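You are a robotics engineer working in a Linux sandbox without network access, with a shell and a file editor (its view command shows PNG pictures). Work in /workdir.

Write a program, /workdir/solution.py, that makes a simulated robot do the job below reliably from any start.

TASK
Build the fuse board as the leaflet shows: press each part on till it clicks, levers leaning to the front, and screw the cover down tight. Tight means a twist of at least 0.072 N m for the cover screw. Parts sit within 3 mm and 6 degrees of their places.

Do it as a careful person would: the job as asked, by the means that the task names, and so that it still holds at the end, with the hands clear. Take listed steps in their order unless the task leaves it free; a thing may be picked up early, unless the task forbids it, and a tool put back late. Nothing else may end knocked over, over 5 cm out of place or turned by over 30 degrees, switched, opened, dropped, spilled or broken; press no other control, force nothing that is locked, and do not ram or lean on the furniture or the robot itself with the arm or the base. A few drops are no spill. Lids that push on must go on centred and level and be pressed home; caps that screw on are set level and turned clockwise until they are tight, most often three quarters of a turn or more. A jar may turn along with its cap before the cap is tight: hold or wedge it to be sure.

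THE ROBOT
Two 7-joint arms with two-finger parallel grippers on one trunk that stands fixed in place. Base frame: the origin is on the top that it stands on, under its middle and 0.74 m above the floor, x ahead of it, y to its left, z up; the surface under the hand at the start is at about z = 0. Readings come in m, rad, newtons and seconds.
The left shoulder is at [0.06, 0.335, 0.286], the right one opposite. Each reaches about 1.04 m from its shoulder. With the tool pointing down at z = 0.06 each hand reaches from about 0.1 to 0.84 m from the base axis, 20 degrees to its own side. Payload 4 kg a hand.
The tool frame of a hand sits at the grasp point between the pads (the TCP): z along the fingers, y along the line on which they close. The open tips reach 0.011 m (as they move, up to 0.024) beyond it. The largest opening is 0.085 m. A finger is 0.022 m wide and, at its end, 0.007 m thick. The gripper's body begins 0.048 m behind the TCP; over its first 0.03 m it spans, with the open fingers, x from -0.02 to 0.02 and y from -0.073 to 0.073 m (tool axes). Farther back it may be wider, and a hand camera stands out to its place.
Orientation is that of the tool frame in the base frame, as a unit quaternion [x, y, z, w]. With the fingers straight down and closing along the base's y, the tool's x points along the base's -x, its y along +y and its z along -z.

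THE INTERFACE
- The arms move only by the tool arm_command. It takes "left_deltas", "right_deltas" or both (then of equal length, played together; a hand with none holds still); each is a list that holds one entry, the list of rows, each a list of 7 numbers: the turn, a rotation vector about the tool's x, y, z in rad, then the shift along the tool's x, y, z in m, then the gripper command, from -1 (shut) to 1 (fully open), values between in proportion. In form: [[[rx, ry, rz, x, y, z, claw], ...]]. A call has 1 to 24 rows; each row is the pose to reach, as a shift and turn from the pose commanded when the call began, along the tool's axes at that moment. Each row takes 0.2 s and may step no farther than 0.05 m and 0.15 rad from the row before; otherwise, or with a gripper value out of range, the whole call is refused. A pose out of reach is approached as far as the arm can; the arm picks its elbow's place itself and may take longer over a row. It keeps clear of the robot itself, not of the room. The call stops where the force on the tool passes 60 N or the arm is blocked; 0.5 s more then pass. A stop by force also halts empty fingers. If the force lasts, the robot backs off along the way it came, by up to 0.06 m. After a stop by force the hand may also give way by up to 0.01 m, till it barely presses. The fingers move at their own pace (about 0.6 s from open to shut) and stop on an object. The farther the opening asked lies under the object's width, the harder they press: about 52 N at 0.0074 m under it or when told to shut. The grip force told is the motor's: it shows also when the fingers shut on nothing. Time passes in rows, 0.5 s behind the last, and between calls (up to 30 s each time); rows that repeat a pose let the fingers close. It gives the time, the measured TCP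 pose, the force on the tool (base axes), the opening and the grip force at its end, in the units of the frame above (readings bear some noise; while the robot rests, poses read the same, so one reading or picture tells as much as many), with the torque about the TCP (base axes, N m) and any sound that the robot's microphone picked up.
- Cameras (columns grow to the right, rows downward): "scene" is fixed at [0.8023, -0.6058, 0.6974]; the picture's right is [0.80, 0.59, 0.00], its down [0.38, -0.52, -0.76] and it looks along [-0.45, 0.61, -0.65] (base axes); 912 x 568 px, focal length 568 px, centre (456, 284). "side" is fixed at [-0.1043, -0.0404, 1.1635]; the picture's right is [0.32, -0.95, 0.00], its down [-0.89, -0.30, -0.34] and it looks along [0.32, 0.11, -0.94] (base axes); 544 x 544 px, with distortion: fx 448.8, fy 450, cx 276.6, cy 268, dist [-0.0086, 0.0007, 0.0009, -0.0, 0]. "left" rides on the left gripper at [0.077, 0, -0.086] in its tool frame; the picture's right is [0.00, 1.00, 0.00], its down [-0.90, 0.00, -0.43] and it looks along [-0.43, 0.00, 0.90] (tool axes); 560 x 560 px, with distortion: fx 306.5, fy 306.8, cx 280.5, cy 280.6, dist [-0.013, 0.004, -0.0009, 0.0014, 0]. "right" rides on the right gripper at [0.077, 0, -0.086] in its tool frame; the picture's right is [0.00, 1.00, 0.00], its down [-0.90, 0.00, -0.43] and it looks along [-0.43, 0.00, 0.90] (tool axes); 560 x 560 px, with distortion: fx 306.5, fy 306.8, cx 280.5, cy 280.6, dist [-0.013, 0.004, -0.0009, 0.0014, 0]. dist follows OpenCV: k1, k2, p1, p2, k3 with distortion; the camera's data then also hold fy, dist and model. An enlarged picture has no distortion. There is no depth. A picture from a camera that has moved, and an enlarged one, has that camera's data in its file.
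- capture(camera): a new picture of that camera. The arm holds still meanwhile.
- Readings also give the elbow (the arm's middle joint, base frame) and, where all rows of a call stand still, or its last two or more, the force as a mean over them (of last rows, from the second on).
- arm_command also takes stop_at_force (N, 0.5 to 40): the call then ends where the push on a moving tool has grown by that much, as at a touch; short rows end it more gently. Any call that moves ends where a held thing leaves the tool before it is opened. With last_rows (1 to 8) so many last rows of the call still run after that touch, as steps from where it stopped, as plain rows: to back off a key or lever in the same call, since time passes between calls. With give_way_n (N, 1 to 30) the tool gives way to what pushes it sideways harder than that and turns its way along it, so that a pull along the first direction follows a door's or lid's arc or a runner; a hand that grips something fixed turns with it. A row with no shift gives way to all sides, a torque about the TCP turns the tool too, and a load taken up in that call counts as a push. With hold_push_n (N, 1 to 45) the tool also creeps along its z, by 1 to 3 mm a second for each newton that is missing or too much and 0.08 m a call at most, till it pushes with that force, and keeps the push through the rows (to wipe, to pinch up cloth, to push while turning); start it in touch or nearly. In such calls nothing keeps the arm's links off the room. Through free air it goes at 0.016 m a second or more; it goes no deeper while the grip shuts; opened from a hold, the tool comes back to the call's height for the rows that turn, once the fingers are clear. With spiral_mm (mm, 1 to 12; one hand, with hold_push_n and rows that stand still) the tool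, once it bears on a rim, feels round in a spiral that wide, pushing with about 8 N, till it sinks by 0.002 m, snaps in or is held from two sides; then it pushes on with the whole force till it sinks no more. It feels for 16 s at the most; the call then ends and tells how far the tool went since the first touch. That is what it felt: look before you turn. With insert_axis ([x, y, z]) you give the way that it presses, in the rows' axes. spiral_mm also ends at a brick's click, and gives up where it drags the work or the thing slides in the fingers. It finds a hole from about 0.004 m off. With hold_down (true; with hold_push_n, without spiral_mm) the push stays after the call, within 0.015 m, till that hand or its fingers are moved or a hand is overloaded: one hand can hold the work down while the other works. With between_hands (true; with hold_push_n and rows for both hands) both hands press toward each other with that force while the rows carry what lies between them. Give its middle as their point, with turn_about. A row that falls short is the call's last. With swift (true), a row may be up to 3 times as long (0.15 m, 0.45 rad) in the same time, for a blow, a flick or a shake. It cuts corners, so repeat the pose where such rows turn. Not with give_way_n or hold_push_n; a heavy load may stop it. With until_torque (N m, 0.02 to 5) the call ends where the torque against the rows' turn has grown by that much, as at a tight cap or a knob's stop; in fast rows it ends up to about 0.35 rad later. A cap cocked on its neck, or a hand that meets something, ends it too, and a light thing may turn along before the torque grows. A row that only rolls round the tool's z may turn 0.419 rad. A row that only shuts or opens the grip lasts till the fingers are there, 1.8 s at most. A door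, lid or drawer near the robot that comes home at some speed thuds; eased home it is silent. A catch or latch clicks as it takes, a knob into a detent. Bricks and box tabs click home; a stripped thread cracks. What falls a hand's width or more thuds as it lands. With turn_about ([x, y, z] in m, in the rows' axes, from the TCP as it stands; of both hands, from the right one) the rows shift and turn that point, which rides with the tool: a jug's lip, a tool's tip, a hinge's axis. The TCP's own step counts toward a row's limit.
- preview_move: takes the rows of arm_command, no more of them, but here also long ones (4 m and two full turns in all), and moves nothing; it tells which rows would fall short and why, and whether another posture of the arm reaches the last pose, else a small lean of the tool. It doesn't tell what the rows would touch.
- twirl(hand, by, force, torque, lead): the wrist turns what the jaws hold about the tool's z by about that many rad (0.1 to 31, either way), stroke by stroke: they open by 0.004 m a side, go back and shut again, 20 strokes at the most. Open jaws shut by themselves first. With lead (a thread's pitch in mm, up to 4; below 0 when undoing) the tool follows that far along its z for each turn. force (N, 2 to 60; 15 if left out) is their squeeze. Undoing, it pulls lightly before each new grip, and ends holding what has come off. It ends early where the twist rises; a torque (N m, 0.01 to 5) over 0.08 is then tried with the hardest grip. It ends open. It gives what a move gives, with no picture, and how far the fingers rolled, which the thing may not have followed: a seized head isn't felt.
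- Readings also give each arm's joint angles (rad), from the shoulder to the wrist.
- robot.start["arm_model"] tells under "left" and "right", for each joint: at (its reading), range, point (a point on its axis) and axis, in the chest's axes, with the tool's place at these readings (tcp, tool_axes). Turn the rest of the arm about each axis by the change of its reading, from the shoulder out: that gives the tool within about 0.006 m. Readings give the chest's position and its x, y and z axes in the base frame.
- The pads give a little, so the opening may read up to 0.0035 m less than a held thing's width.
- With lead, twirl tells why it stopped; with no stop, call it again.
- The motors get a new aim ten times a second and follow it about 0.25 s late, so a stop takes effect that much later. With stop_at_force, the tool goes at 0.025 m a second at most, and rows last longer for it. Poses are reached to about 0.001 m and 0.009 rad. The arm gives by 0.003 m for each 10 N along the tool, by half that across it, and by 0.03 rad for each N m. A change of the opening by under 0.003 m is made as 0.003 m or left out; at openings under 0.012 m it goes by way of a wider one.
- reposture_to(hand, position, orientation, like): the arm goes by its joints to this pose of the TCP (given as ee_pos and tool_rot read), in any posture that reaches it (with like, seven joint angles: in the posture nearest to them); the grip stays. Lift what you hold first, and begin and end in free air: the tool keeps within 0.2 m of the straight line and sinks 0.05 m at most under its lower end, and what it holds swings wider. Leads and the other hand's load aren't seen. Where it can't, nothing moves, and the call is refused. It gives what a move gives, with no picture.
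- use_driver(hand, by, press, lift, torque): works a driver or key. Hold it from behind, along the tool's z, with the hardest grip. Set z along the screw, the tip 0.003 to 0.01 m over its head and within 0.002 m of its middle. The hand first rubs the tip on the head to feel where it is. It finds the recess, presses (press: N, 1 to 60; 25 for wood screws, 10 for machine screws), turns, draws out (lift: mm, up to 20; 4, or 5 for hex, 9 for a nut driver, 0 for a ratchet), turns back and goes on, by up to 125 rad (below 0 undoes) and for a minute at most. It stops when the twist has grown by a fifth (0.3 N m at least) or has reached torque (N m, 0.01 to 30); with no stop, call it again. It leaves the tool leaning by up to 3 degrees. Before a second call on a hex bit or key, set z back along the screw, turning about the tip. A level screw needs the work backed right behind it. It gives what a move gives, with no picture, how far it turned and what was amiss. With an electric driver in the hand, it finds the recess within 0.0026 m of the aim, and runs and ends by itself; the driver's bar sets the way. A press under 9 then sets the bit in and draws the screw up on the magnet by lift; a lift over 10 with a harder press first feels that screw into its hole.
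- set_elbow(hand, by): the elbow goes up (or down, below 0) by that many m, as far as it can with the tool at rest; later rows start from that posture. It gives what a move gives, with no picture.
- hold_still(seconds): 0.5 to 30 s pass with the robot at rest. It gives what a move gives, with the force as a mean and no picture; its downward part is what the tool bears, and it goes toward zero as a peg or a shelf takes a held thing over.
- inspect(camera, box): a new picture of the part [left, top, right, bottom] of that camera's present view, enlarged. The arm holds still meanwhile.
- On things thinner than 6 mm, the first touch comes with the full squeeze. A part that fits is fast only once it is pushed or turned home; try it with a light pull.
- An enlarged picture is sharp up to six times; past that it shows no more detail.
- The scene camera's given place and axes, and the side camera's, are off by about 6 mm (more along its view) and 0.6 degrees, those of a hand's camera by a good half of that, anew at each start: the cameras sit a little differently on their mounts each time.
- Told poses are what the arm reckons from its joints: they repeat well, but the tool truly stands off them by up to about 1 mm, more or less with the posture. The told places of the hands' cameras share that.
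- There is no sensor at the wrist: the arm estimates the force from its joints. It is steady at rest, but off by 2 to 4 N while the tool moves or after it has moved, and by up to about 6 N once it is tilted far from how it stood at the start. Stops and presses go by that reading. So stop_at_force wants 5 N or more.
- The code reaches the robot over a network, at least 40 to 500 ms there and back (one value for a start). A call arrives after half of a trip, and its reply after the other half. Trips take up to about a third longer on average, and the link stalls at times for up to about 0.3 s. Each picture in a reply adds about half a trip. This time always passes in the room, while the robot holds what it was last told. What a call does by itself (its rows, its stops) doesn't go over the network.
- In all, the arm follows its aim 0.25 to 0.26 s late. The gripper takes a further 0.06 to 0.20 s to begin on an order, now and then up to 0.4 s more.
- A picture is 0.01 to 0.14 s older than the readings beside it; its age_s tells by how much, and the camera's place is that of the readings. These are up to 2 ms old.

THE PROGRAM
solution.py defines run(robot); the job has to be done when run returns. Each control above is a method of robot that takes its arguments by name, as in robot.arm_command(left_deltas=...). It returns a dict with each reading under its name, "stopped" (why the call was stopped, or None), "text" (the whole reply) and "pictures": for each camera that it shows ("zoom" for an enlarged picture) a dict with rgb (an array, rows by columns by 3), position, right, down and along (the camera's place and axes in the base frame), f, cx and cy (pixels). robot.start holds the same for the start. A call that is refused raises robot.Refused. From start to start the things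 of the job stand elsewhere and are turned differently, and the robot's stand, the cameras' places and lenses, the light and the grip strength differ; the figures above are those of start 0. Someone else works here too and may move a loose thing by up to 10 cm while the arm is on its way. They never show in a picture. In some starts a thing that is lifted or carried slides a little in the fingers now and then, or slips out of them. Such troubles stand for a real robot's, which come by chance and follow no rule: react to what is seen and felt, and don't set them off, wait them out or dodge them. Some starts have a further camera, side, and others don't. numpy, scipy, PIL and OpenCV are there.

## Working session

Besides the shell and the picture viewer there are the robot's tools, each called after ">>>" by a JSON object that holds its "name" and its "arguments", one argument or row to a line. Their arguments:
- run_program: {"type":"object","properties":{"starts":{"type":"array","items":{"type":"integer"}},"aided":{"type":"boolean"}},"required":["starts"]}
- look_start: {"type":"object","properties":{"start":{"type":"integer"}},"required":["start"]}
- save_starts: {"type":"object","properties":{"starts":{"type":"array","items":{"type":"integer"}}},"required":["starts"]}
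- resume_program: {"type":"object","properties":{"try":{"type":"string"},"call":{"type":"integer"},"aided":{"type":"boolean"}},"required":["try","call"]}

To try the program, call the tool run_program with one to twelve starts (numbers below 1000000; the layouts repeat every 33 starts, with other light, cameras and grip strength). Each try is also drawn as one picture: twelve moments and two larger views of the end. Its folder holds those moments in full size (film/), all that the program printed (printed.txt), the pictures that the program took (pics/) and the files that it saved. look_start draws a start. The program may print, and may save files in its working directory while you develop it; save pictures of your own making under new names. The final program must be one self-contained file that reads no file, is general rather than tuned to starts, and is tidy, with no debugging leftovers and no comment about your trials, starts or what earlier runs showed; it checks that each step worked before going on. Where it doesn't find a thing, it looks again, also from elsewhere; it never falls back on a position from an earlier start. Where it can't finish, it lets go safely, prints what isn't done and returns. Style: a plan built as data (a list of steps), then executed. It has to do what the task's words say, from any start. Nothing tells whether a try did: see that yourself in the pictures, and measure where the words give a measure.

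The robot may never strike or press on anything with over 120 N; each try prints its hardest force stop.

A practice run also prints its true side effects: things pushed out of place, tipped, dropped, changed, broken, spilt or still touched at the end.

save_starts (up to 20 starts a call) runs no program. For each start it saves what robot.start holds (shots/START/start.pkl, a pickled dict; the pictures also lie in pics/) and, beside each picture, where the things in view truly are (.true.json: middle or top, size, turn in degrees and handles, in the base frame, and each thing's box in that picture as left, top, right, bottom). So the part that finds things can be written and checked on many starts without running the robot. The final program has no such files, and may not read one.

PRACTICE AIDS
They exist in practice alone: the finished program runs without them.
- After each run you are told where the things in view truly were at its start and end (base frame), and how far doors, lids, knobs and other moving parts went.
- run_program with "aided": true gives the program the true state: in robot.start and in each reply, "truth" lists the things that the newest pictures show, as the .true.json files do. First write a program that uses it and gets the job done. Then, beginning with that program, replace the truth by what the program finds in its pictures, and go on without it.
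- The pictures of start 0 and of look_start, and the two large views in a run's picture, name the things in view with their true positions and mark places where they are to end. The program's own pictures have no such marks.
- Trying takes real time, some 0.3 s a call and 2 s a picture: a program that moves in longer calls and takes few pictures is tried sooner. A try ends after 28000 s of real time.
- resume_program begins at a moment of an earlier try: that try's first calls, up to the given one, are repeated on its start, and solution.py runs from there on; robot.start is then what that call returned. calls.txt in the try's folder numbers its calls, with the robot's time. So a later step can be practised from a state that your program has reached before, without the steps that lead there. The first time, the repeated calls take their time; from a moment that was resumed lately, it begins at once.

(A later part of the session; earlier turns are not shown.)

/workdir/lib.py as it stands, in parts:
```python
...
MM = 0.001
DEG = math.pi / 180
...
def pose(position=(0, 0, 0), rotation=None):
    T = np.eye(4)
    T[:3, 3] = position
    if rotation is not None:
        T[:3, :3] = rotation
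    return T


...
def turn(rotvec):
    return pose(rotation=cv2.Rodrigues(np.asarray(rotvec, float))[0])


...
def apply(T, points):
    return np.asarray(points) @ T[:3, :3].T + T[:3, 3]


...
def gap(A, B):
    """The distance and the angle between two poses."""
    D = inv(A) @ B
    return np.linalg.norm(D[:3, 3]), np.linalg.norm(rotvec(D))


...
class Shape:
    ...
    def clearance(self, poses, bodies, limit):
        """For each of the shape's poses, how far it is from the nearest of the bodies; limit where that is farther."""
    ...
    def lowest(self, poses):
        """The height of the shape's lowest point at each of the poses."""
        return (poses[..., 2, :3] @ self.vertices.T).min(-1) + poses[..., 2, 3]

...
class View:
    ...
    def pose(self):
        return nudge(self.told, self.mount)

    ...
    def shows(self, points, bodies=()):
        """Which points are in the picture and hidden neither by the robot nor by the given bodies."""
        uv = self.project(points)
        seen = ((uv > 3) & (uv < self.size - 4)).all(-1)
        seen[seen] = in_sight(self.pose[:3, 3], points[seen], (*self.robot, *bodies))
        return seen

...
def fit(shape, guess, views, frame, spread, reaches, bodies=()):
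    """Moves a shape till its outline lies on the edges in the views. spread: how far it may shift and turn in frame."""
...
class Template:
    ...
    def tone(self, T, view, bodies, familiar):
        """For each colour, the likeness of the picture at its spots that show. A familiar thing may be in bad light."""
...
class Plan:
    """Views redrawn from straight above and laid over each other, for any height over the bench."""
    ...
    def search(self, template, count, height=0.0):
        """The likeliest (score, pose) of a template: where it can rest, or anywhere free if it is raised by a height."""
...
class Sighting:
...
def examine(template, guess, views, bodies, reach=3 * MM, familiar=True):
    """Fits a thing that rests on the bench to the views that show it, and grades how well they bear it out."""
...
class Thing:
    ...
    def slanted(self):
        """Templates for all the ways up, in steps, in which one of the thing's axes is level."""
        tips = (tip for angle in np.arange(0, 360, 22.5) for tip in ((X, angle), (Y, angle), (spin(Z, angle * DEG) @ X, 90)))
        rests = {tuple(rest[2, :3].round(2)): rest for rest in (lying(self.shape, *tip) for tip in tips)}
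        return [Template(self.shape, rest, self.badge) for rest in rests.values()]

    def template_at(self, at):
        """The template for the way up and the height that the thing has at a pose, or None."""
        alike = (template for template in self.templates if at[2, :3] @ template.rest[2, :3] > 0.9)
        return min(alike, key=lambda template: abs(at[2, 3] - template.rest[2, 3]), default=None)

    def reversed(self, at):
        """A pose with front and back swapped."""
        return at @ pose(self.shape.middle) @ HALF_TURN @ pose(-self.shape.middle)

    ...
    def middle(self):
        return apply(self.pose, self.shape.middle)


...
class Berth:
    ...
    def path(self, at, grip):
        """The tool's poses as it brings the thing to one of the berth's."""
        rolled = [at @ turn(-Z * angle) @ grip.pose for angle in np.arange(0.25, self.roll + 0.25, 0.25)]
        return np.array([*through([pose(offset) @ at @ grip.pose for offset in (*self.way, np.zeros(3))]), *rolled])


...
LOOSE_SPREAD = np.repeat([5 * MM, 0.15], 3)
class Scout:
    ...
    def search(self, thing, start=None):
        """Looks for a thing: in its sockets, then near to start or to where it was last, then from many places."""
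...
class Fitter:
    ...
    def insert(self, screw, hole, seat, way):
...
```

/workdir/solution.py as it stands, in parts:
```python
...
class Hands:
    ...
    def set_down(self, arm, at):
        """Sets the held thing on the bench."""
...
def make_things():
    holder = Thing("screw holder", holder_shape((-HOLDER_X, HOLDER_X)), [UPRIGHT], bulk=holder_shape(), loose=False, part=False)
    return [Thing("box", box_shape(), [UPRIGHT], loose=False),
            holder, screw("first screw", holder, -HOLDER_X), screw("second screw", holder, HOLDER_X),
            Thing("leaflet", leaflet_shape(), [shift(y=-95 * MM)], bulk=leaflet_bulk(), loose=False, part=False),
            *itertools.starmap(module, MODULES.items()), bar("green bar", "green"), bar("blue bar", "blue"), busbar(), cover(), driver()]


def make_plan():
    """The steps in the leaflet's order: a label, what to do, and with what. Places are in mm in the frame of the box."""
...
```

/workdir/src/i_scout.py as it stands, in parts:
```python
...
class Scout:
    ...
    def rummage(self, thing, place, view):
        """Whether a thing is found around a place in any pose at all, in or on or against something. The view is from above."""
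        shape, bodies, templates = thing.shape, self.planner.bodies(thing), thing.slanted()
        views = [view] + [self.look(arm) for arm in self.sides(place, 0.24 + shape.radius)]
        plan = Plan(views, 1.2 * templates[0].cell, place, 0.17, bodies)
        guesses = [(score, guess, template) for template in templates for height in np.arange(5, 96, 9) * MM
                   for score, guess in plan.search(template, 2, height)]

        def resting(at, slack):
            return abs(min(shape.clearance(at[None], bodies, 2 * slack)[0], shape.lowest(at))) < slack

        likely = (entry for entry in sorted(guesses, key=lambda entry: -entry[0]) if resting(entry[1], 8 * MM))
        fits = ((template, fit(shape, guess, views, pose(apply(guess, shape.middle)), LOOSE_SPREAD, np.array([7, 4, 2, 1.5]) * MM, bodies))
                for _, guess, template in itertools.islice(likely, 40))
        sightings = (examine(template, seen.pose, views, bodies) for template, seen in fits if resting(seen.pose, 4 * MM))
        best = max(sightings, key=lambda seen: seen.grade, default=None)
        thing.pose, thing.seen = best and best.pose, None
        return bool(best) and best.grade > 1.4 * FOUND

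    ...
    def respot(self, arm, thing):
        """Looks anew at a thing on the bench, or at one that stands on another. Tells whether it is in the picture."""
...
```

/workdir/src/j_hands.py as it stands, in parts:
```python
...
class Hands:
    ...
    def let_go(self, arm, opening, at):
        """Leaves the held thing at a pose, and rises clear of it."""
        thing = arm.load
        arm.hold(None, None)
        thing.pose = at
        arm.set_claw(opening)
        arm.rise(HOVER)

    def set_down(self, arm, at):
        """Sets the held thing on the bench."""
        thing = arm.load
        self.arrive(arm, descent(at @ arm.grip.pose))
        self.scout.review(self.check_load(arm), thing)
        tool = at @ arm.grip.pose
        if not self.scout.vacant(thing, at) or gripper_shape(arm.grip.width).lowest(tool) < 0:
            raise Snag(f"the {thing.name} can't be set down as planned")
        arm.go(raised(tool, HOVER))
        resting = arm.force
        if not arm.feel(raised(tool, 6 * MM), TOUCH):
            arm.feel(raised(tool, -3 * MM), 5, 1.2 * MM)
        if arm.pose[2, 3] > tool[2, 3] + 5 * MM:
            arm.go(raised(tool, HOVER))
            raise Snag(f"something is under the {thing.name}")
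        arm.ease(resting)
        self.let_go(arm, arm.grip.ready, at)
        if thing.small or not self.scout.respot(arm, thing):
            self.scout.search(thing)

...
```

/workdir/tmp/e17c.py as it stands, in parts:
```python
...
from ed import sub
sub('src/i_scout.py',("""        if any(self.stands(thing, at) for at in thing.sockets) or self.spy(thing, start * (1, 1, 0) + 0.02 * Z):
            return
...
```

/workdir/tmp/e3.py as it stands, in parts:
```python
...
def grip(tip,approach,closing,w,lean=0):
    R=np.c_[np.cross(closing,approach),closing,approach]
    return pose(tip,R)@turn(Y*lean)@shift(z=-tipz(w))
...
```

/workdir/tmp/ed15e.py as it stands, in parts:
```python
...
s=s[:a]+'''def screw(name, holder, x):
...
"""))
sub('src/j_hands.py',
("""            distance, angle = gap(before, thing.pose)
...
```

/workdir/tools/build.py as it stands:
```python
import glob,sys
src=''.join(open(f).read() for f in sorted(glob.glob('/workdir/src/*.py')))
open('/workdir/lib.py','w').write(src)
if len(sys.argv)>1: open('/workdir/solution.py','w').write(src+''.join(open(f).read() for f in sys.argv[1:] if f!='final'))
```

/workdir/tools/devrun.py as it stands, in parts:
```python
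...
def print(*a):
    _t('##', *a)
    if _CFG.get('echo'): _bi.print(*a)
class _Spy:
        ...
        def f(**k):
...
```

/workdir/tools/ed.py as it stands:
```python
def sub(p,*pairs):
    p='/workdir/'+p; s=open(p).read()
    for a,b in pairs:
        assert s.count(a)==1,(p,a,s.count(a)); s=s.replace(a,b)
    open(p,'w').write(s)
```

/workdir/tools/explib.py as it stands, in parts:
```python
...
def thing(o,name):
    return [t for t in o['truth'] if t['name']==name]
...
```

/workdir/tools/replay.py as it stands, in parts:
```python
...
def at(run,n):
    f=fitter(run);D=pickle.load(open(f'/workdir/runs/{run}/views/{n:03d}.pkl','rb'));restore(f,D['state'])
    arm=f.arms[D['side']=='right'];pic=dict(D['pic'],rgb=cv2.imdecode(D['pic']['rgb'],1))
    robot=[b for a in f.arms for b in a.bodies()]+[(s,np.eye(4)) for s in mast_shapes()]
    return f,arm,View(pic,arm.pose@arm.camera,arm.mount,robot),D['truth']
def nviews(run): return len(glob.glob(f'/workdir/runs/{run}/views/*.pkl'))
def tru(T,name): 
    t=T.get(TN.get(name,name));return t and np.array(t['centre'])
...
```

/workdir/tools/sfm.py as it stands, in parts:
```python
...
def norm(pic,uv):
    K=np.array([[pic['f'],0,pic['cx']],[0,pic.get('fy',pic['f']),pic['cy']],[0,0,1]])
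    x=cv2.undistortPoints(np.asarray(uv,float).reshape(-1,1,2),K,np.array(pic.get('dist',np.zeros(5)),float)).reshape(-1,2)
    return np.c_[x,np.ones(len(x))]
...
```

View /workdir/tmp/sheet.png

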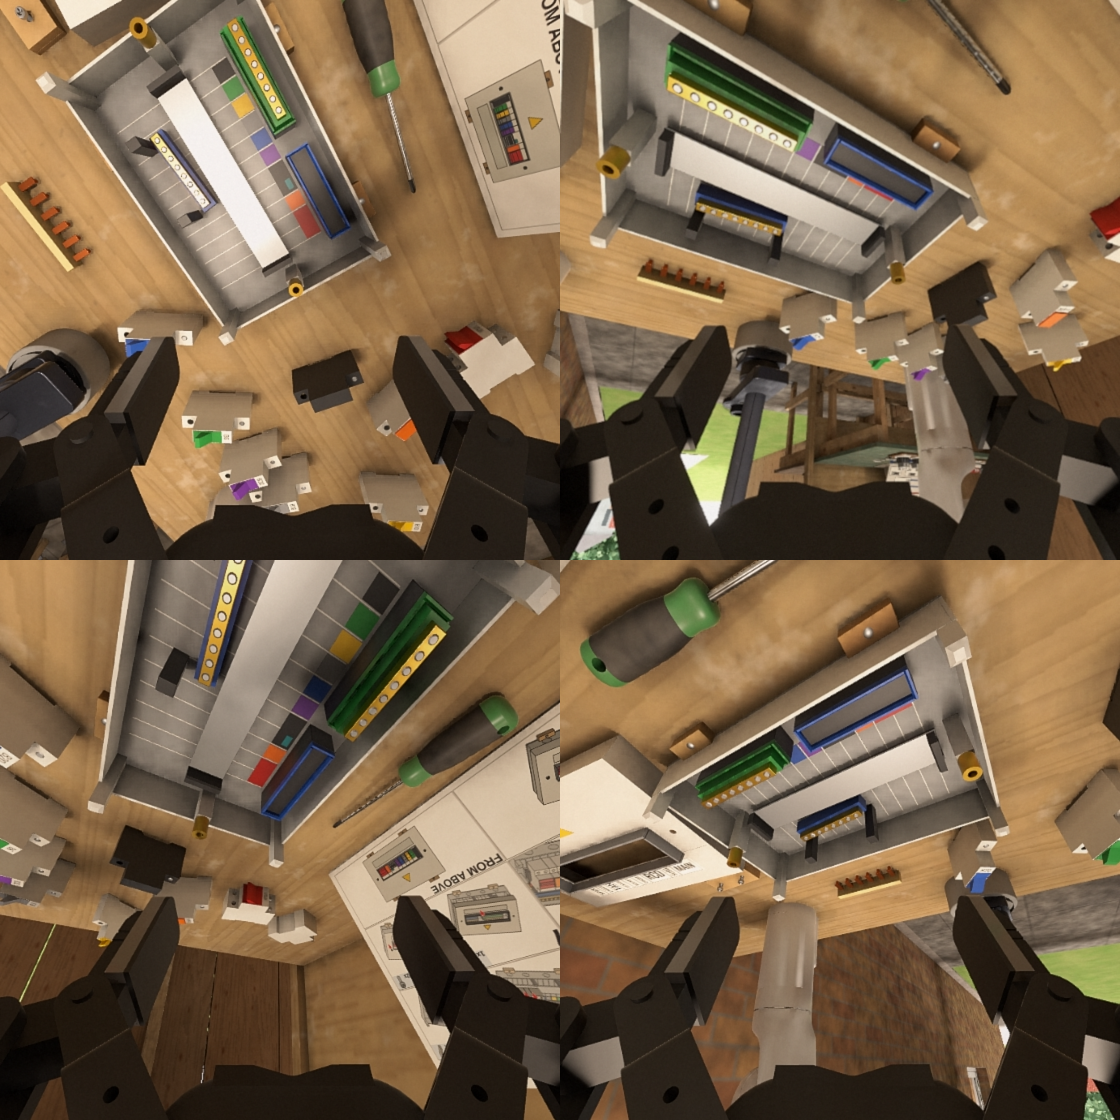

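```bash
cd /workdir && cat tools/rum.py; cat > tools/rum2.py <<'E'
import sys; sys.path.insert(0,'tools')
from replay import *
run,name=sys.argv[1:3]; ns=list(map(int,sys.argv[3:]))
views=[at(run,n)[2] for n in ns]; f,arm,_,T=at(run,ns[-1]); thing=f.things[name]; B=f.box.pose; true=tru(T,name)
shape,bodies,templates=thing.shape,f.planner.bodies(thing),thing.slanted()
place=true*(1,1,0)+0.02*Z
plan=Plan(views,1.2*templates[0].cell,place,0.17,bodies)
guesses=[(score,guess,template) for template in templates for height in np.arange(5,96,9)*MM for score,guess in plan.search(template,2,height)]
def resting(at,slack): return abs(min(shape.clearance(at[None],bodies,2*slack)[0],shape.lowest(at)))<slack
np.set_printoptions(precision=1,suppress=True)
k=0
for score,guess,template in sorted(guesses,key=lambda e:-e[0])[:70]:
    r=resting(guess,8*MM); d=(apply(guess,shape.middle)-true)@B[:3,:3]*1000
    if r:
        k+=1; seen=fit(shape,guess,views,pose(apply(guess,shape.middle)),LOOSE_SPREAD,np.array([7,4,2,1.5])*MM,bodies); e=examine(template,seen.pose,views,bodies)
        if k<25: print(k,'%.2f'%score,d,(guess[2,:3]*10).round(),'->',(apply(seen.pose,shape.middle)-true)@B[:3,:3]*1000,(seen.pose[2,:3]*10).round(),resting(seen.pose,4*MM),'sup %.2f grade %.2f sup %.2f'%(seen.support,e.grade,e.support))
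t=thing.template_at(np.eye(4))
for yaw in (0,5,-5):
  g=pose(true,B[:3,:3])@turn(Z*yaw*DEG)@pose(-shape.middle); seen=fit(shape,g,views,pose(true),LOOSE_SPREAD,np.array([7,4,2,1.5])*MM,bodies); e=examine(t,seen.pose,views,bodies)
  print('true',seen.support,e.grade,e.support,e.shown,[{c:v.mean().round(2) for c,v in t.tone(seen.pose,v,bodies,True).items()} for v in views])
print([(s.round(2),(apply(g,shape.middle)-true)*1000) for h in (5,14) for s,g in plan.search(t,3,h*MM)])
E
python tools/rum2.py 074_start471 "blue bar" 31 32 33 34
```

```text
import sys; sys.path.insert(0,'tools')
from replay import *
import lib
LOG=[]
_ex=lib.examine
def ex(*a,**k): r=_ex(*a,**k); LOG.append(r); return r
lib.examine=ex
def rummage(f,t,views,place=None,n=4):
    s=f.scout; it=iter(views[1:]); s.sides=lambda *a:[0]*(len(views)-1); s.look=lambda *a:next(it); LOG.clear(); t0=time.process_time()
    ok=s.rummage(t,f.box.middle if place is None else place,views[0]); print(t.name,ok,'%.0fs'%(time.process_time()-t0),len(LOG))
    for e in sorted(LOG,key=lambda e:-e.grade)[:n]: print('  grade %.2f sup %.2f shown %.2f'%(e.grade,e.support,e.shown),apply(inv(f.box.pose)@e.pose,t.shape.middle)*1000,'up',e.pose[2,:3],'clr %.1f'%(t.shape.clearance(e.pose[None],f.planner.bodies(t),.02)[0]*1000))
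    return ok
if __name__=='__main__':
    run=sys.argv[1]; views=[at(run,int(n))[2] for n in sys.argv[3:]]; f,_,_,T=at(run,int(sys.argv[-1])); t=f.things[sys.argv[2]]; t.pose=None
    print('truth',tru(T,t.name) is not None and apply(inv(f.box.pose),tru(T,t.name))*1000)
    if rummage(f,t,views): print([(a.side,g.width,round(c,2)) for a,g,c in itertools.islice(f.planner.holds(t,t.pose,f.planner.everyway(t)),6)])
    for n in os.environ.get('NEG','').split(','):
        if n: u=f.things[n]; p=u.pose; rummage(f,u,views,n=1); u.pose=p
1 1.62 [ 85.8 112.2  18.5] [ 0. -4. -9.] -> [ 85.5 112.4  13.7] [-0. -4. -9.] False sup 0.61 grade 0.25 sup 0.53
2 1.59 [ 85.8 112.2  18.5] [ 0.  4. -9.] -> [ 85.5 112.4  13.7] [ 0.  4. -9.] False sup 0.61 grade 0.26 sup 0.53
3 1.43 [ 85.8 109.2  18.5] [ 0.  4. -9.] -> [ 86.2 106.6  13.1] [ 0.  5. -9.] False sup 0.72 grade 0.30 sup 0.74
4 1.42 [ 85.8 106.2  17.5] [ 0. -7. -7.] -> [ 88.4 105.5  10.3] [-0. -7. -7.] False sup 0.66 grade 0.18 sup 0.71
5 1.41 [ 82.8 106.1  18.5] [ 0. -4. -9.] -> [ 86.2 106.6  13.1] [-0. -5. -9.] False sup 0.72 grade 0.28 sup 0.74
6 1.40 [-4.  4. -4.] [ 0. 10.  0.] -> [-5.6  2.6 -8. ] [-0. 10.  2.] True sup 0.66 grade 0.40 sup 0.73
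7 1.40 [ 88.8 118.2   8.5] [ 0. -7. -7.] -> [ 88.  114.3   7.9] [-0. -5. -8.] False sup 0.64 grade 0.12 sup 0.63
8 1.39 [ 85.8 109.2  17.5] [ 0.  7. -7.] -> [ 85.7 108.4  16.6] [ 0.  7. -7.] False sup 0.75 grade 0.21 sup 0.73
9 1.37 [ 88.8 112.2  17.5] [ 0. -7. -7.] -> [ 87.6 112.6   7.6] [ 0. -7. -7.] False sup 0.84 grade 0.16 sup 0.83
10 1.37 [ 85.8 112.2  17.5] [ 0.  7. -7.] -> [ 87.6 112.7   8.4] [ 0.  7. -7.] False sup 0.78 grade 0.13 sup 0.83
11 1.36 [ 91.8 127.2   8.7] [0. 9. 4.] -> [ 91.3 127.4   5.9] [0. 9. 5.] False sup 0.30 grade 0.07 sup 0.31
12 1.36 [ 85.8 130.2  19.5] [ 0. -7.  7.] -> [ 84.8 131.4  18. ] [ 0. -7.  7.] True sup 0.44 grade 0.21 sup 0.49
13 1.33 [ 2.  7. -4.] [  0. -10.  -0.] -> [ -0.9   4.3 -10.2] [ -0. -10.  -1.] True sup 0.52 grade 0.26 sup 0.53
14 1.32 [ 85.8 118.2   8.5] [ 0.  7. -7.] -> [ 88.  114.3   7.9] [ 0.  5. -8.] False sup 0.65 grade 0.11 sup 0.66
15 1.29 [ 91.8 130.2  17.7] [ 0. -9.  4.] -> [ 92.5 131.9  16.5] [ 0. -8.  6.] True sup 0.36 grade 0.19 sup 0.36
16 1.28 [ 88.8 130.2  19.5] [0. 7. 7.] -> [ 88.2 131.4  19. ] [0. 7. 7.] True sup 0.44 grade 0.22 sup 0.50
17 1.28 [ 94.8 130.2  10.5] [ 0. -7.  7.] -> [ 92.8 129.1   6.8] [ 0. -8.  6.] False sup 0.26 grade 0.08 sup 0.25
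18 1.28 [ 91.8 121.2   0.5] [ 0. -4. -9.] -> [ 91.8 118.3   0.4] [-0. -4. -9.] False sup 0.65 grade 0.07 sup 0.60
19 1.28 [ 85.8 127.2  23. ] [  0. -10.  -0.] -> [ 87.1 125.8  29.1] [  0. -10.  -0.] True sup 0.53 grade 0.20 sup 0.55
20 1.27 [ 88.8 127.2  17.7] [0. 9. 4.] -> [ 90.7 129.4  21.3] [-1.  8.  6.] True sup 0.38 grade 0.13 sup 0.31
21 1.26 [ 91.8 127.2   8.7] [ 0. -9.  4.] -> [ 91.2 127.3   6.1] [-1. -9.  5.] False sup 0.30 grade 0.08 sup 0.31
22 1.25 [-25.2 127.   23. ] [  0. -10.  -0.] -> [-27.4 125.   25.8] [ -1. -10.   0.] False sup 0.50 grade 0.07 sup 0.53
23 1.25 [ 85.8 115.2  14.8] [ 0. -9. -4.] -> [ 88.  113.5   9.3] [ 0. -9. -4.] False sup 0.79 grade 0.16 sup 0.79
24 1.25 [ 85.8 118.2  27.5] [ 0. -4. -9.] -> [ 86.7 120.5  27.4] [-0. -6. -8.] True sup 0.49 grade 0.27 sup 0.56
true 0.74045113734428 0.48983825089434585 0.7297269911412905 1.0 [{np.str_('blue'): np.float64(0.14), np.str_('brass'): np.float64(0.4), np.str_('steel'): np.float64(0.59)}, {np.str_('blue'): np.float64(0.8), np.str_('brass'): np.float64(0.87), np.str_('steel'): np.float64(0.82)}, {np.str_('blue'): np.float64(0.48), np.str_('brass'): np.float64(0.75), np.str_('steel'): np.float64(0.68)}, {np.str_('blue'): np.float64(0.97), np.str_('brass'): np.float64(0.91), np.str_('steel'): np.float64(0.9)}]
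true 0.7396343172119044 0.489618760066579 0.7294477531387864 1.0 [{np.str_('blue'): np.float64(0.14), np.str_('brass'): np.float64(0.4), np.str_('steel'): np.float64(0.59)}, {np.str_('blue'): np.float64(0.8), np.str_('brass'): np.float64(0.86), np.str_('steel'): np.float64(0.82)}, {np.str_('blue'): np.float64(0.48), np.str_('brass'): np.float64(0.75), np.str_('steel'): np.float64(0.67)}, {np.str_('blue'): np.float64(0.97), np.str_('brass'): np.float64(0.91), np.str_('steel'): np.float64(0.9)}]
true 0.5594041247891121 0.31909353996162126 0.5389135457188617 1.0 [{np.str_('blue'): np.float64(0.03), np.str_('brass'): np.float64(0.33), np.str_('steel'): np.float64(0.55)}, {np.str_('blue'): np.float64(0.79), np.str_('brass'): np.float64(0.87), np.str_('steel'): np.float64(0.86)}, {np.str_('blue'): np.float64(0.37), np.str_('brass'): np.float64(0.58), np.str_('steel'): np.float64(0.35)}, {np.str_('blue'): np.float64(0.92), np.str_('brass'): np.float64(0.72), np.str_('steel'): np.float64(0.65)}]
[(np.float32(1.07), array([1. , 1. , 0.3])), (np.float32(1.01), array([133. , -86. ,   0.3])), (np.float32(1.0), array([133. , -86. ,   0.3])), (np.float32(0.99), array([136. , -86. ,   9.3])), (np.float32(0.98), array([136. , -71. ,   9.3])), (np.float32(0.98), array([136. , -86. ,   9.3]))]
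```

```bash
cd /workdir && cp -r src tmp/src_074 && python - <<'E'
import sys; sys.path.insert(0,'tools')
from ed import sub
sub('src/i_scout.py',("""        likely = (entry for entry in sorted(guesses, key=lambda entry: -entry[0]) if resting(entry[1], 8 * MM))
""","""        likely = [(template, guess) for _, guess, template in sorted(guesses, key=lambda entry: -entry[0]) if resting(guess, 8 * MM)]
        likely[30:] = dict(likely[:29:-1]).items()      # of the others, the best for each way up
"""),("for _, guess, template in itertools.islice(likely, 40))","for template, guess in likely)"))
E
python tools/build.py; for s in 466 467 468 469 470; do grep -E "look|rummage" runs/074_start$s/trace.txt | grep -m1 -B4 rummage | cut -c1-60 | tr '\n' ' '; echo; done
(NEG="green bar,busbar" python tools/rum.py 074_start471 "blue bar" 31 32 33 34 > tmp/r1.txt 2>&1 &
NEG="blue bar,blank" python tools/rum.py 074_start468 "surge module" 34 35 36 37 > tmp/r2.txt 2>&1; wait); cat tmp/r1.txt tmp/r2.txt
```

```text
[139 324s]   look left 28 [142 328s]   look left 29 [146 335s]   look left 30 [149 341s]   look left 31 [149 341s] ## rummage green bar True view 31 17s [35.1 -9.4  
[124 306s]   look left 28 [126 310s]   look left 29 [131 320s]   look right 30 [134 327s]   look right 31 [134 327s] ## rummage isolator True view 31 20s [-4.4 -5.5 3 
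[162 372s]   look left 34 [165 377s]   look left 35 [170 388s]   look right 36 [173 395s]   look right 37 [173 395s] ## rummage surge module True view 37 19s [26.7 13 
[231 517s]   look right 50 [236 528s]   look left 51 [239 535s]   look left 52 [242 540s]   look left 53 [242 540s] ## rummage purple breaker True view 53 19s [-54.2 
[117 286s]   look left 27 [120 292s]   look left 28 [123 298s]   look left 29 [126 303s]   look left 30 [126 303s] ## rummage blank True view 30 16s [-3.7 14.6 20.9 
truth [-30.26 -43.79  17.  ]
blue bar False 25s 42
  grade 0.41 sup 0.64 shown 1.00 [46.84 80.77 52.03] up [ 0.   -0.67 -0.74] clr 0.1
  grade 0.39 sup 0.65 shown 1.00 [44.4  80.78 52.05] up [-0.    0.67 -0.75] clr 0.1
  grade 0.34 sup 0.62 shown 1.00 [-30.44 -40.12  18.81] up [-0.01  0.91  0.42] clr 0.1
  grade 0.28 sup 0.53 shown 1.00 [59.04 74.91 50.61] up [-0.28  0.03 -0.96] clr -2.6
green bar True 25s 46
  grade 0.68 sup 0.76 shown 1.00 [-58.09  65.99  42.11] up [-0.01 -0.01  1.  ] clr -1.1
busbar False 21s 31
  grade 0.37 sup 0.55 shown 1.00 [ 21.06 105.42  36.87] up [ 0.   -0.98  0.21] clr -0.6
truth [25.76 13.77 34.  ]
surge module True 25s 48
  grade 0.47 sup 0.74 shown 0.94 [26.69 13.91 34.32] up [ 0.97  0.26 -0.  ] clr -0.6
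  grade 0.47 sup 0.74 shown 0.94 [26.69 13.91 34.33] up [ 0.97  0.26 -0.  ] clr -0.6
  grade 0.46 sup 0.74 shown 0.94 [26.68 13.9  34.35] up [ 0.97  0.26 -0.  ] clr -0.6
  grade 0.46 sup 0.74 shown 0.94 [26.69 13.9  34.34] up [ 0.97  0.26 -0.  ] clr -0.6
[('right', 45, np.float64(2.71)), ('right', 45, np.float64(3.21))]
blue bar False 23s 30
  grade 0.22 sup 0.60 shown 0.81 [57.28 82.86 45.16] up [ 0.01  0.61 -0.79] clr -1.5
blank False 22s 23
  grade 0.35 sup 0.41 shown 1.00 [-97.04 -47.38  40.96] up [ 1.    0.03 -0.04] clr -4.6
```

```bash
cd /workdir && python - <<'E'
import sys; sys.path.insert(0,'tools')
from ed import sub
sub('src/i_scout.py',("""        likely[30:] = dict(likely[:29:-1]).items()      # of the others, the best for each way up
""","""        likely[30:] = [entry for entry in likely[30:] if any(entry[1][2, :3] @ usual.rest[2, :3] > 0.99 for usual in thing.templates)]
"""))
E
python tools/build.py
(NEG="busbar" python tools/rum.py 074_start471 "blue bar" 31 32 33 34 > tmp/r1.txt 2>&1;  NEG="grey breaker" python tools/rum.py 074_start470 "blank" 27 28 29 30 >> tmp/r1.txt 2>&1 &
NEG="blue bar,blank" python tools/rum.py 074_start468 "surge module" 34 35 36 37 > tmp/r2.txt 2>&1; wait); cat tmp/r1.txt tmp/r2.txt
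cat > tools/flip470.py <<'E'
import sys; sys.path.insert(0,'tools')
from replay import *
run='074_start470'
for n in range(43,nviews(run)):
    f,arm,view,T=at(run,n); t=f.things['blank']
    if arm.load or t.pose is None or abs(t.shape.lowest(t.pose))>0.002 or not view.shows(t.middle[None])[0] or np.linalg.norm(arm.pose[:2,3]-t.middle[:2])>0.05: continue
    before=t.pose; tp=t.template_at(t.pose); b=f.planner.bodies(t)
    old,new=(examine(tp,g,[view],b,familiar=False) for g in (t.pose,t.reversed(t.pose)))
    t.seen=Sighting(0,t.pose,tp,0); f.scout.look=lambda *a:view; ok=f.scout.respot(arm,t)
    print(n,'old %.2f/%.2f new %.2f/%.2f'%(old.grade,old.support,new.grade,new.support),ok,'turned %.0f'%(gap(before,t.pose)[1]/DEG))
E
python tools/flip470.py
```

```text
truth [-30.26 -43.79  17.  ]
blue bar True 21s 37
  grade 0.49 sup 0.73 shown 1.00 [-29.95 -44.24  15.98] up [-0.   -0.01  1.  ] clr -1.6
  grade 0.34 sup 0.62 shown 1.00 [-30.44 -40.12  18.81] up [-0.01  0.91  0.42] clr 0.1
  grade 0.26 sup 0.62 shown 1.00 [-30.29 -41.9   14.35] up [-0.    0.78 -0.63] clr -1.6
  grade 0.26 sup 0.69 shown 1.00 [55.87 74.35 49.6 ] up [-0. -0. -1.] clr 0.9
[('right', 9, np.float64(0.28)), ('right', 9, np.float64(0.3)), ('left', 9, np.float64(0.43)), ('right', 9, np.float64(0.43)), ('right', 9, np.float64(0.43)), ('right', 9, np.float64(0.51))]
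busbar False 17s 25
  grade 0.37 sup 0.55 shown 1.00 [ 20.99 105.37  36.79] up [ 0.   -0.98  0.2 ] clr -0.6
truth [-3.8  14.44 22.  ]
blank True 21s 52
  grade 0.74 sup 0.77 shown 1.00 [-3.7  14.58 20.93] up [-0.98  0.2  -0.07] clr -1.8
  grade 0.74 sup 0.77 shown 1.00 [-3.73 14.59 20.86] up [-0.98  0.2  -0.06] clr -1.9
  grade 0.74 sup 0.77 shown 1.00 [-3.7  14.58 20.93] up [-0.98  0.2  -0.07] clr -1.8
  grade 0.69 sup 0.82 shown 1.00 [-3.63 14.39 20.93] up [ 0.98 -0.2  -0.07] clr -1.8
[]
grey breaker False 24s 39
  grade 0.37 sup 0.40 shown 1.00 [-100.8    48.95   83.51] up [0.09 1.   0.04] clr -0.6
truth [25.76 13.77 34.  ]
surge module True 20s 44
  grade 0.47 sup 0.74 shown 0.94 [26.69 13.91 34.32] up [ 0.97  0.26 -0.  ] clr -0.6
  grade 0.47 sup 0.74 shown 0.94 [26.69 13.91 34.33] up [ 0.97  0.26 -0.  ] clr -0.6
  grade 0.46 sup 0.74 shown 0.94 [26.68 13.9  34.35] up [ 0.97  0.26 -0.  ] clr -0.6
  grade 0.46 sup 0.74 shown 0.94 [26.69 13.9  34.34] up [ 0.97  0.26 -0.  ] clr -0.6
[('right', 45, np.float64(2.71)), ('right', 45, np.float64(3.21))]
blue bar False 20s 36
  grade 0.22 sup 0.60 shown 0.81 [57.28 82.86 45.16] up [ 0.01  0.61 -0.79] clr -1.5
blank False 20s 34
  grade 0.35 sup 0.41 shown 1.00 [-97.04 -47.38  40.96] up [ 1.    0.03 -0.04] clr -4.6
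48 old 0.28/0.84 new 0.66/0.87 True turned 180
49 old 0.15/0.76 new 0.47/0.78 True turned 180
60 old 0.36/0.89 new 0.79/0.92 True turned 179
61 old 0.35/0.88 new 0.81/0.91 True turned 179
74 old 0.36/0.90 new 0.83/0.92 True turned 180
75 old 0.24/0.87 new 0.59/0.90 True turned 180
88 old 0.26/0.89 new 0.61/0.91 True turned 180
89 old 0.36/0.91 new 0.86/0.94 True turned 180
102 old 0.32/0.87 new 0.70/0.90 True turned 180
103 old 0.36/0.90 new 0.83/0.92 True turned 180
118 old 0.36/0.88 new 0.83/0.91 True turned 180
119 old 0.32/0.85 new 0.71/0.88 True turned 180
134 old 0.33/0.90 new 0.78/0.92 True turned 180
```

```bash
cd /workdir && python - <<'E'
import sys; sys.path.insert(0,'tools')
from ed import sub
sub('src/j_hands.py',("""        self.let_go(arm, arm.grip.ready, at)
""","""        self.let_go(arm, arm.grip.ready, at)
        thing.seen = Sighting(0.0, at, thing.template_at(at), 0.0)
"""))
E
cat > tmp/cfg.txt <<'E'
dict(maxcalls=750, throw={470:{'blank':1},472:{'cover':1},473:{'busbar':1},474:{'earth leakage trip':1},475:{'cover':1}},
 each={470:dict(steps=[0,10,11]),472:dict(steps=[0,13],maxcalls=350),473:dict(steps=[0,6,7,8,9,10,12],maxcalls=600),474:dict(steps=[0,4,5],maxcalls=450),475:dict(steps=[0,13],maxcalls=350)})
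E
awk 'length>140' src/*.py; python tools/build.py tools/devrun.py
```

```text
(no output)
```

>>> {"name": "run_program", "arguments": {
  "starts": [470,472,473,474,475],
  "aided": true
}}

```text
start 470: the program ran to its end; ended at 877 s after 357 calls; force stops 0; side effects: none; picture: runs/075_start470/film.png
truly, at the start (base frame, m): fuse board cover middle [0.395, 0.4, 0.025], turned -89.0 degrees; blank module middle [0.391, -0.177, 0.036], turned -89.0 degrees; green breaker middle [0.365, -0.098, 0.041], turned -87.0 degrees; yellow breaker middle [0.233, -0.327, 0.041], turned -88.0 degrees; grey breaker middle [0.232, -0.177, 0.041], turned -111.0 degrees; blue breaker middle [0.117, -0.038, 0.041], turned -101.0 degrees; purple breaker middle [0.237, -0.233, 0.041], turned -94.0 degrees; earth leakage trip middle [0.368, -0.278, 0.041], turned -83.0 degrees; surge module middle [0.367, -0.33, 0.037], turned -98.0 degrees; main isolator middle [0.12, -0.174, 0.018], turned 53.0 degrees; busbar middle [0.215, 0.459, 0.01], turned 9.0 degrees; green terminal bar middle [0.49, -0.314, 0.008], turned 157.0 degrees; blue terminal bar middle [0.474, -0.227, 0.008], turned -9.0 degrees; leaflet middle [0.625, 0.086, 0.133], turned -91.0 degrees; green screwdriver middle [0.468, 0.107, 0.015], turned -85.0 degrees
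truly, at the end (base frame, m): fuse board cover middle [0.395, 0.4, 0.025], turned -89.0 degrees; blank module middle [0.262, 0.029, 0.044], turned -25.0 degrees; green breaker middle [0.306, 0.157, 0.05], turned -90.0 degrees; yellow breaker middle [0.233, -0.327, 0.041], turned -88.0 degrees; grey breaker middle [0.232, -0.177, 0.041], turned -111.0 degrees; blue breaker middle [0.117, -0.038, 0.041], turned -101.0 degrees; purple breaker middle [0.237, -0.233, 0.041], turned -94.0 degrees; earth leakage trip middle [0.368, -0.278, 0.041], turned -83.0 degrees; surge module middle [0.367, -0.33, 0.037], turned -98.0 degrees; main isolator middle [0.12, -0.174, 0.018], turned 53.0 degrees; busbar middle [0.215, 0.459, 0.01], turned 9.0 degrees; green terminal bar middle [0.49, -0.314, 0.008], turned 157.0 degrees; blue terminal bar middle [0.474, -0.227, 0.008], turned -9.0 degrees; cover screw middle [0.225, 0.342, 0.016], turned -90.0 degrees; cover screw middle [0.225, 0.298, 0.016], turned -90.0 degrees
STUCK the blank can't be found

start 472: the program ran to its end; ended at 338 s after 137 calls; force stops 0; side effects: none; picture: runs/075_start472/film.png
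truly, at the start (base frame, m): fuse board cover middle [0.359, 0.484, 0.025], turned -93.0 degrees; blank module middle [0.294, -0.18, 0.036], turned -70.0 degrees; green breaker middle [0.133, -0.107, 0.041], turned -88.0 degrees; yellow breaker middle [0.083, -0.174, 0.041], turned -128.0 degrees; grey breaker middle [0.229, -0.263, 0.041], turned -86.0 degrees; blue breaker middle [0.238, -0.082, 0.041], turned -54.0 degrees; purple breaker middle [0.189, -0.158, 0.041], turned -104.0 degrees; earth leakage trip middle [0.193, -0.382, 0.018], turned -92.0 degrees; surge module middle [0.323, -0.301, 0.037], turned -91.0 degrees; main isolator middle [0.41, -0.139, 0.018], turned 150.0 degrees; busbar middle [0.029, 0.446, 0.01], turned -78.0 degrees; green terminal bar middle [0.478, -0.246, 0.008], turned 130.0 degrees; blue terminal bar middle [0.398, -0.044, 0.008], turned -165.0 degrees; cover screw middle [0.175, 0.392, 0.016], turned -90.0 degrees; cover screw middle [0.175, 0.348, 0.016], turned -90.0 degrees; leaflet middle [0.607, 0.121, 0.133], turned -91.0 degrees
truly, at the end (base frame, m): fuse board cover middle [0.266, 0.136, 0.065], turned -90.0 degrees; blank module middle [0.294, -0.18, 0.036], turned -70.0 degrees; green breaker middle [0.133, -0.107, 0.041], turned -88.0 degrees; yellow breaker middle [0.083, -0.174, 0.041], turned -128.0 degrees; grey breaker middle [0.229, -0.263, 0.041], turned -86.0 degrees; blue breaker middle [0.238, -0.082, 0.041], turned -54.0 degrees; purple breaker middle [0.189, -0.158, 0.041], turned -104.0 degrees; earth leakage trip middle [0.193, -0.382, 0.018], turned -92.0 degrees; surge module middle [0.323, -0.301, 0.037], turned -91.0 degrees; main isolator middle [0.41, -0.139, 0.018], turned 150.0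 degrees; busbar middle [0.029, 0.446, 0.01], turned -78.0 degrees; green terminal bar middle [0.478, -0.246, 0.008], turned 130.0 degrees; blue terminal bar middle [0.398, -0.044, 0.008], turned -165.0 degrees; cover screw middle [0.175, 0.392, 0.016], turned -90.0 degrees; cover screw middle [0.175, 0.348, 0.016], turned -90.0 degrees; green screwdriver middle [0.437, 0.104, 0.015], turned -100.0 degrees

start 473: the program ran to its end; ended at 1452 s after 553 calls; force stops 0; side effects: none; picture: runs/075_start473/film.png
truly, at the start (base frame, m): fuse board cover middle [0.385, 0.494, 0.025], turned -79.0 degrees; blank module middle [0.379, -0.094, 0.036], turned -90.0 degrees; green breaker middle [0.217, 0.018, 0.041], turned -92.0 degrees; yellow breaker middle [0.135, -0.24, 0.041], turned -82.0 degrees; grey breaker middle [0.339, -0.195, 0.041], turned -68.0 degrees; blue breaker middle [0.366, -0.005, 0.041], turned -99.0 degrees; purple breaker middle [0.164, -0.067, 0.041], turned -62.0 degrees; earth leakage trip middle [0.091, 0.119, 0.018], turned 65.0 degrees; surge module middle [0.394, -0.271, 0.037], turned -110.0 degrees; main isolator middle [0.559, -0.226, 0.018], turned -44.0 degrees; busbar middle [0.138, 0.503, 0.01], turned -115.0 degrees; green terminal bar middle [0.54, -0.142, 0.008], turned 3.0 degrees; blue terminal bar middle [0.5, -0.064, 0.008], turned 24.0 degrees; cover screw middle [0.225, 0.442, 0.016], turned -90.0 degrees; cover screw middle [0.225, 0.398, 0.016], turned -90.0 degrees; leaflet middle [0.629, 0.198, 0.133], turned -90.0 degrees
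truly, at the end (base frame, m): fuse board cover middle [0.385, 0.494, 0.025], turned -79.0 degrees; blank module middle [0.379, -0.094, 0.036], turned -90.0 degrees; green breaker middle [0.306, 0.257, 0.05], turned -90.0 degrees; yellow breaker middle [0.306, 0.239, 0.05], turned -90.0 degrees; grey breaker middle [0.306, 0.221, 0.05], turned -90.0 degrees; blue breaker middle [0.305, 0.203, 0.05], turned -90.0 degrees; purple breaker middle [0.306, 0.185, 0.05], turned -90.0 degrees; earth leakage trip middle [0.091, 0.119, 0.018], turned 65.0 degrees; surge module middle [0.394, -0.271, 0.037], turned -110.0 degrees; main isolator middle [0.559, -0.226, 0.018], turned -44.0 degrees; busbar middle [0.35, 0.102, 0.019], turned -90.0 degrees; green terminal bar middle [0.54, -0.142, 0.008], turned 3.0 degrees; blue terminal bar middle [0.5, -0.064, 0.008], turned 24.0 degrees; cover screw middle [0.225, 0.442, 0.016], turned -90.0 degrees; cover screw middle [0.225, 0.398, 0.016], turned -90.0 degrees
STUCK it went wrong too often

start 474: the program ran to its end; ended at 526 s after 234 calls; force stops 0; side effects: none; picture: runs/075_start474/film.png
truly, at the start (base frame, m): fuse board cover middle [0.387, 0.554, 0.025], turned -86.0 degrees; blank module middle [0.349, -0.09, 0.036], turned -85.0 degrees; green breaker middle [0.206, 0.023, 0.041], turned -94.0 degrees; yellow breaker middle [0.325, -0.224, 0.041], turned -93.0 degrees; grey breaker middle [0.159, -0.21, 0.041], turned -69.0 degrees; blue breaker middle [0.278, -0.044, 0.041], turned -79.0 degrees; purple breaker middle [0.298, -0.165, 0.041], turned -86.0 degrees; earth leakage trip middle [0.075, 0.118, 0.018], turned -155.0 degrees; surge module middle [0.47, -0.171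, 0.037], turned -54.0 degrees; main isolator middle [0.113, -0.081, 0.018], turned -86.0 degrees; busbar middle [0.148, 0.578, 0.01], turned 1.0 degrees; green terminal bar middle [0.449, -0.276, 0.008], turned -168.0 degrees; blue terminal bar middle [0.497, -0.041, 0.008], turned 125.0 degrees; cover screw middle [0.225, 0.442, 0.016], turned -90.0 degrees; cover screw middle [0.225, 0.398, 0.016], turned -90.0 degrees; green screwdriver middle [0.468, 0.157, 0.015], turned -93.0 degrees
truly, at the end (base frame, m): fuse board cover middle [0.387, 0.554, 0.025], turned -86.0 degrees; blank module middle [0.349, -0.09, 0.036], turned -85.0 degrees; green breaker middle [0.206, 0.023, 0.041], turned -94.0 degrees; yellow breaker middle [0.325, -0.224, 0.041], turned -93.0 degrees; grey breaker middle [0.159, -0.21, 0.041], turned -69.0 degrees; blue breaker middle [0.278, -0.044, 0.041], turned -79.0 degrees; purple breaker middle [0.298, -0.165, 0.041], turned -86.0 degrees; earth leakage trip middle [0.305, 0.159, 0.05], turned -90.0 degrees; surge module middle [0.305, 0.131, 0.046], turned -90.0 degrees; main isolator middle [0.113, -0.081, 0.018], turned -86.0 degrees; busbar middle [0.148, 0.578, 0.01], turned 1.0 degrees; green terminal bar middle [0.449, -0.276, 0.008], turned -168.0 degrees; blue terminal bar middle [0.497, -0.041, 0.008], turned 125.0 degrees; cover screw middle [0.225, 0.442, 0.016], turned -90.0 degrees; cover screw middle [0.225, 0.398, 0.016], turned -90.0 degrees; green screwdriver middle [0.468, 0.157, 0.015], turned -93.0 degrees

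start 475: the program ran to its end; ended at 362 s after 126 calls; force stops 0; side effects: none; picture: runs/075_start475/film.png
truly, at the start (base frame, m): fuse board cover middle [0.315, 0.588, 0.025], turned -92.0 degrees; blank module middle [0.269, -0.048, 0.036], turned -81.0 degrees; green breaker middle [0.163, -0.026, 0.041], turned -87.0 degrees; yellow breaker middle [0.104, -0.176, 0.041], turned -93.0 degrees; grey breaker middle [0.079, -0.078, 0.041], turned -66.0 degrees; blue breaker middle [0.152, 0.02, 0.041], turned -89.0 degrees; purple breaker middle [0.266, 0.041, 0.041], turned -94.0 degrees; earth leakage trip middle [0.33, -0.117, 0.041], turned -104.0 degrees; surge module middle [0.309, -0.182, 0.037], turned -90.0 degrees; main isolator middle [0.44, 0.026, 0.018], turned 103.0 degrees; busbar middle [-0.005, 0.65, 0.01], turned 90.0 degrees; green terminal bar middle [0.389, -0.296, 0.008], turned 84.0 degrees; blue terminal bar middle [0.505, -0.093, 0.008], turned -164.0 degrees; leaflet middle [0.578, 0.344, 0.133], turned -91.0 degrees; green screwdriver middle [0.427, 0.22, 0.015], turned -98.0 degrees
truly, at the end (base frame, m): fuse board cover middle [0.266, 0.236, 0.065], turned -90.0 degrees; blank module middle [0.269, -0.048, 0.036], turned -81.0 degrees; green breaker middle [0.163, -0.026, 0.041], turned -87.0 degrees; yellow breaker middle [0.104, -0.176, 0.041], turned -93.0 degrees; grey breaker middle [0.079, -0.078, 0.041], turned -66.0 degrees; blue breaker middle [0.152, 0.02, 0.041], turned -89.0 degrees; purple breaker middle [0.266, 0.041, 0.041], turned -94.0 degrees; earth leakage trip middle [0.33, -0.117, 0.041], turned -104.0 degrees; surge module middle [0.309, -0.182, 0.037], turned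 -90.0 degrees; main isolator middle [0.44, 0.026, 0.018], turned 103.0 degrees; busbar middle [-0.005, 0.65, 0.01], turned 90.0 degrees; green terminal bar middle [0.389, -0.296, 0.008], turned 84.0 degrees; blue terminal bar middle [0.505, -0.093, 0.008], turned -164.0 degrees; cover screw middle [0.176, 0.492, 0.016], turned -90.0 degrees; cover screw middle [0.176, 0.448, 0.016], turned -90.0 degrees; green screwdriver middle [0.427, 0.22, 0.015], turned -98.0 degrees
```

```bash
cd /workdir && for s in 470 472 473 474 475; do echo == $s; grep '##' runs/075_start$s/trace.txt | cut -c1-200 | awk '/INJECT/{p=1} p'; done
```

```text
== 470
[105 260s] ##   INJECTED throw of blank
[126 301s] ## rummage blank False view 32 19s [ 48.8 -56.7  27.7] up [-9.  0. -4.] grade 0.36 true [ 56.3 -53.4  44. ]
[143 357s] ## rummage blank False view 36 19s [ 48.9 -61.7  26.1] up [10. -0.  1.] grade 0.40 true [ 56.3 -53.4  44. ]
[356 873s] ## STUCK the blank can't be found
[357 877s] ## cpu 150 wall 1034 mem 370
== 472
[66 184s] ##   INJECTED throw of cover
[79 207s] ## sits cover False
[98 255s] ## rummage cover True view 23 36s [ 29.2 -42.2  84.3] up [-0.  1. 10.] grade 0.76 true [ 28.7 -42.2  85. ]
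[133 335s] ## touched -1.1
[137 337s] ## seat [0. 0. 0.] [0. 0. 0.] true [-1.2  0.9  0. ]
[137 337s] ## END
[137 337s] ## cpu 120 wall 527 mem 370
== 473
[302 619s] ##   INJECTED throw of busbar
[319 654s] ## rummage busbar True view 69 18s [64.  23.3 18.1] up [ 0. 10. -0.] grade 0.68 true [64.  23.4 19. ]
[331 699s] ## rummage busbar True view 73 18s [64.  23.5 18.2] up [ 0. 10.  0.] grade 0.72 true [64.  23.4 19. ]
[331 699s] ##   no way to take the busbar is found
[346 749s] ## rummage busbar True view 77 18s [64.3 23.4 18.7] up [ 0. 10.  0.] grade 0.72 true [64.  23.4 19. ]
[346 749s] ##   no way to take the busbar is found
[358 806s] ## dragged busbar 6s
[374 843s] ## rummage busbar True view 81 19s [82.6 32.3 18.1] up [-0. 10.  0.] grade 0.62 true [83.  32.5 19. ]
[374 843s] ##   no way to take the busbar is found
[384 897s] ## dragged busbar 7s
[402 940s] ## rummage busbar True view 85 17s [82.8 33.5 18.5] up [-0. 10.  0.] grade 0.64 true [83.  33.5 19. ]
[402 940s] ##   no way to take the busbar is found
[412 990s] ## dragged busbar 5s
[431 1033s] ## rummage busbar True view 89 18s [82.7 33.9 19. ] up [-0. 10.  0.] grade 0.60 true [83.  33.5 19. ]
[431 1033s] ##   no way to take the busbar is found
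[442 1086s] ## dragged busbar 5s
[460 1127s] ## rummage busbar True view 93 18s [82.9 33.7 18.5] up [-0. 10. -0.] grade 0.61 true [83.  33.5 19. ]
[460 1127s] ##   no way to take the busbar is found
[470 1177s] ## dragged busbar 5s
[488 1219s] ## rummage busbar True view 97 18s [82.7 33.9 18.7] up [-0. 10.  0.] grade 0.62 true [83.  33.5 19. ]
[488 1219s] ##   no way to take the busbar is found
[499 1272s] ## dragged busbar 5s
[519 1321s] ## rummage busbar True view 101 18s [83.2 33.6 18.7] up [-0. 10. -0.] grade 0.61 true [83.  33.5 19. ]
[519 1321s] ##   no way to take the busbar is found
[531 1379s] ## dragged busbar 6s
[551 1426s] ## rummage busbar True view 105 19s [83.4 34.1 19.7] up [-0. 10. -0.] grade 0.63 true [83.  34.5 19. ]
[551 1426s] ##   no way to take the busbar is found
[551 1426s] ## STUCK it went wrong too often
[553 1452s] ## cpu 359 wall 1936 mem 370
== 474
[136 318s] ##   INJECTED throw of earth leakage trip
[159 368s] ## rummage earth leakage trip True view 35 26s [63.5 48.2 70.7] up [-7.  7. -0.] grade 0.67 true [62.9 48.6 71. ]
[234 526s] ## END
[234 526s] ## cpu 124 wall 752 mem 370
== 475
[65 204s] ##   INJECTED throw of cover
[78 231s] ## sits cover False
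[93 274s] ## rummage cover True view 23 33s [-65.2  -4.9  68. ] up [ 0.  0. 10.] grade 0.62 true [-64.9  -5.   69. ]
[122 357s] ## touched -1.4
[126 360s] ## seat [0. 0. 0.] [0. 0. 0.] true [-0.9  0.1  0. ]
[126 360s] ## END
[126 360s] ## cpu 116 wall 526 mem 369
```

```bash
cd /workdir && python tools/build.py final && cp solution.py tmp/solution_076.py && rm -rf tmp/src_076 && cp -r src tmp/src_076 && wc -l solution.py && awk 'length>140' solution.py | wc -l && head -40 solution.py && grep -nE "open\(|pickle|truth|/workdir|_CFG|TODO|debug|start [0-9]|trial" solution.py; python -m pyflakes solution.py 2>&1 | head; python -c "
import sys; sys.path.insert(0,'.'); import solution as s; print(len(s.make_plan()), len(s.make_things()))"; grep -n "print(" solution.py
```

```text
2512 solution.py
0
"""Builds the fuse board.

The hands' cameras find the things by fitting their shapes to the pictures. A planner picks grips and routes that touch
nothing, and each part is guided to its place against the box. The job is the list of steps in make_plan; a step that
hits a snag is taken up again from how things then stand.
"""

import heapq
import itertools
import math
from contextlib import suppress
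from copy import copy
from dataclasses import dataclass, field, replace
from functools import cache, cached_property, partial

import cv2
import numpy as np
from scipy.optimize import least_squares
from scipy.spatial import ConvexHull
from scipy.spatial.transform import Rotation

MM = 0.001
DEG = math.pi / 180
X, Y, Z = np.eye(3)


# ---------------------------------------------------------------- poses (4 x 4 matrices)

def unit(v):
    v = np.asarray(v, float)
    return v / (np.linalg.norm(v, axis=-1, keepdims=True) + 1e-12)


def pose(position=(0, 0, 0), rotation=None):
    T = np.eye(4)
    T[:3, 3] = position
    if rotation is not None:
        T[:3, :3] = rotation
    return T

python3.13: No module named pyflakes
20 19
2429:        print(f"  tight at {twist:.2f} N m")
2498:            print(f"  {snag}")
2505:        print(label)
2510:            print(f"Stopped: {reason}. Not done: {'; '.join(step[0] for step in plan[index:])}.")
2512:    print("The fuse board is built.")
```

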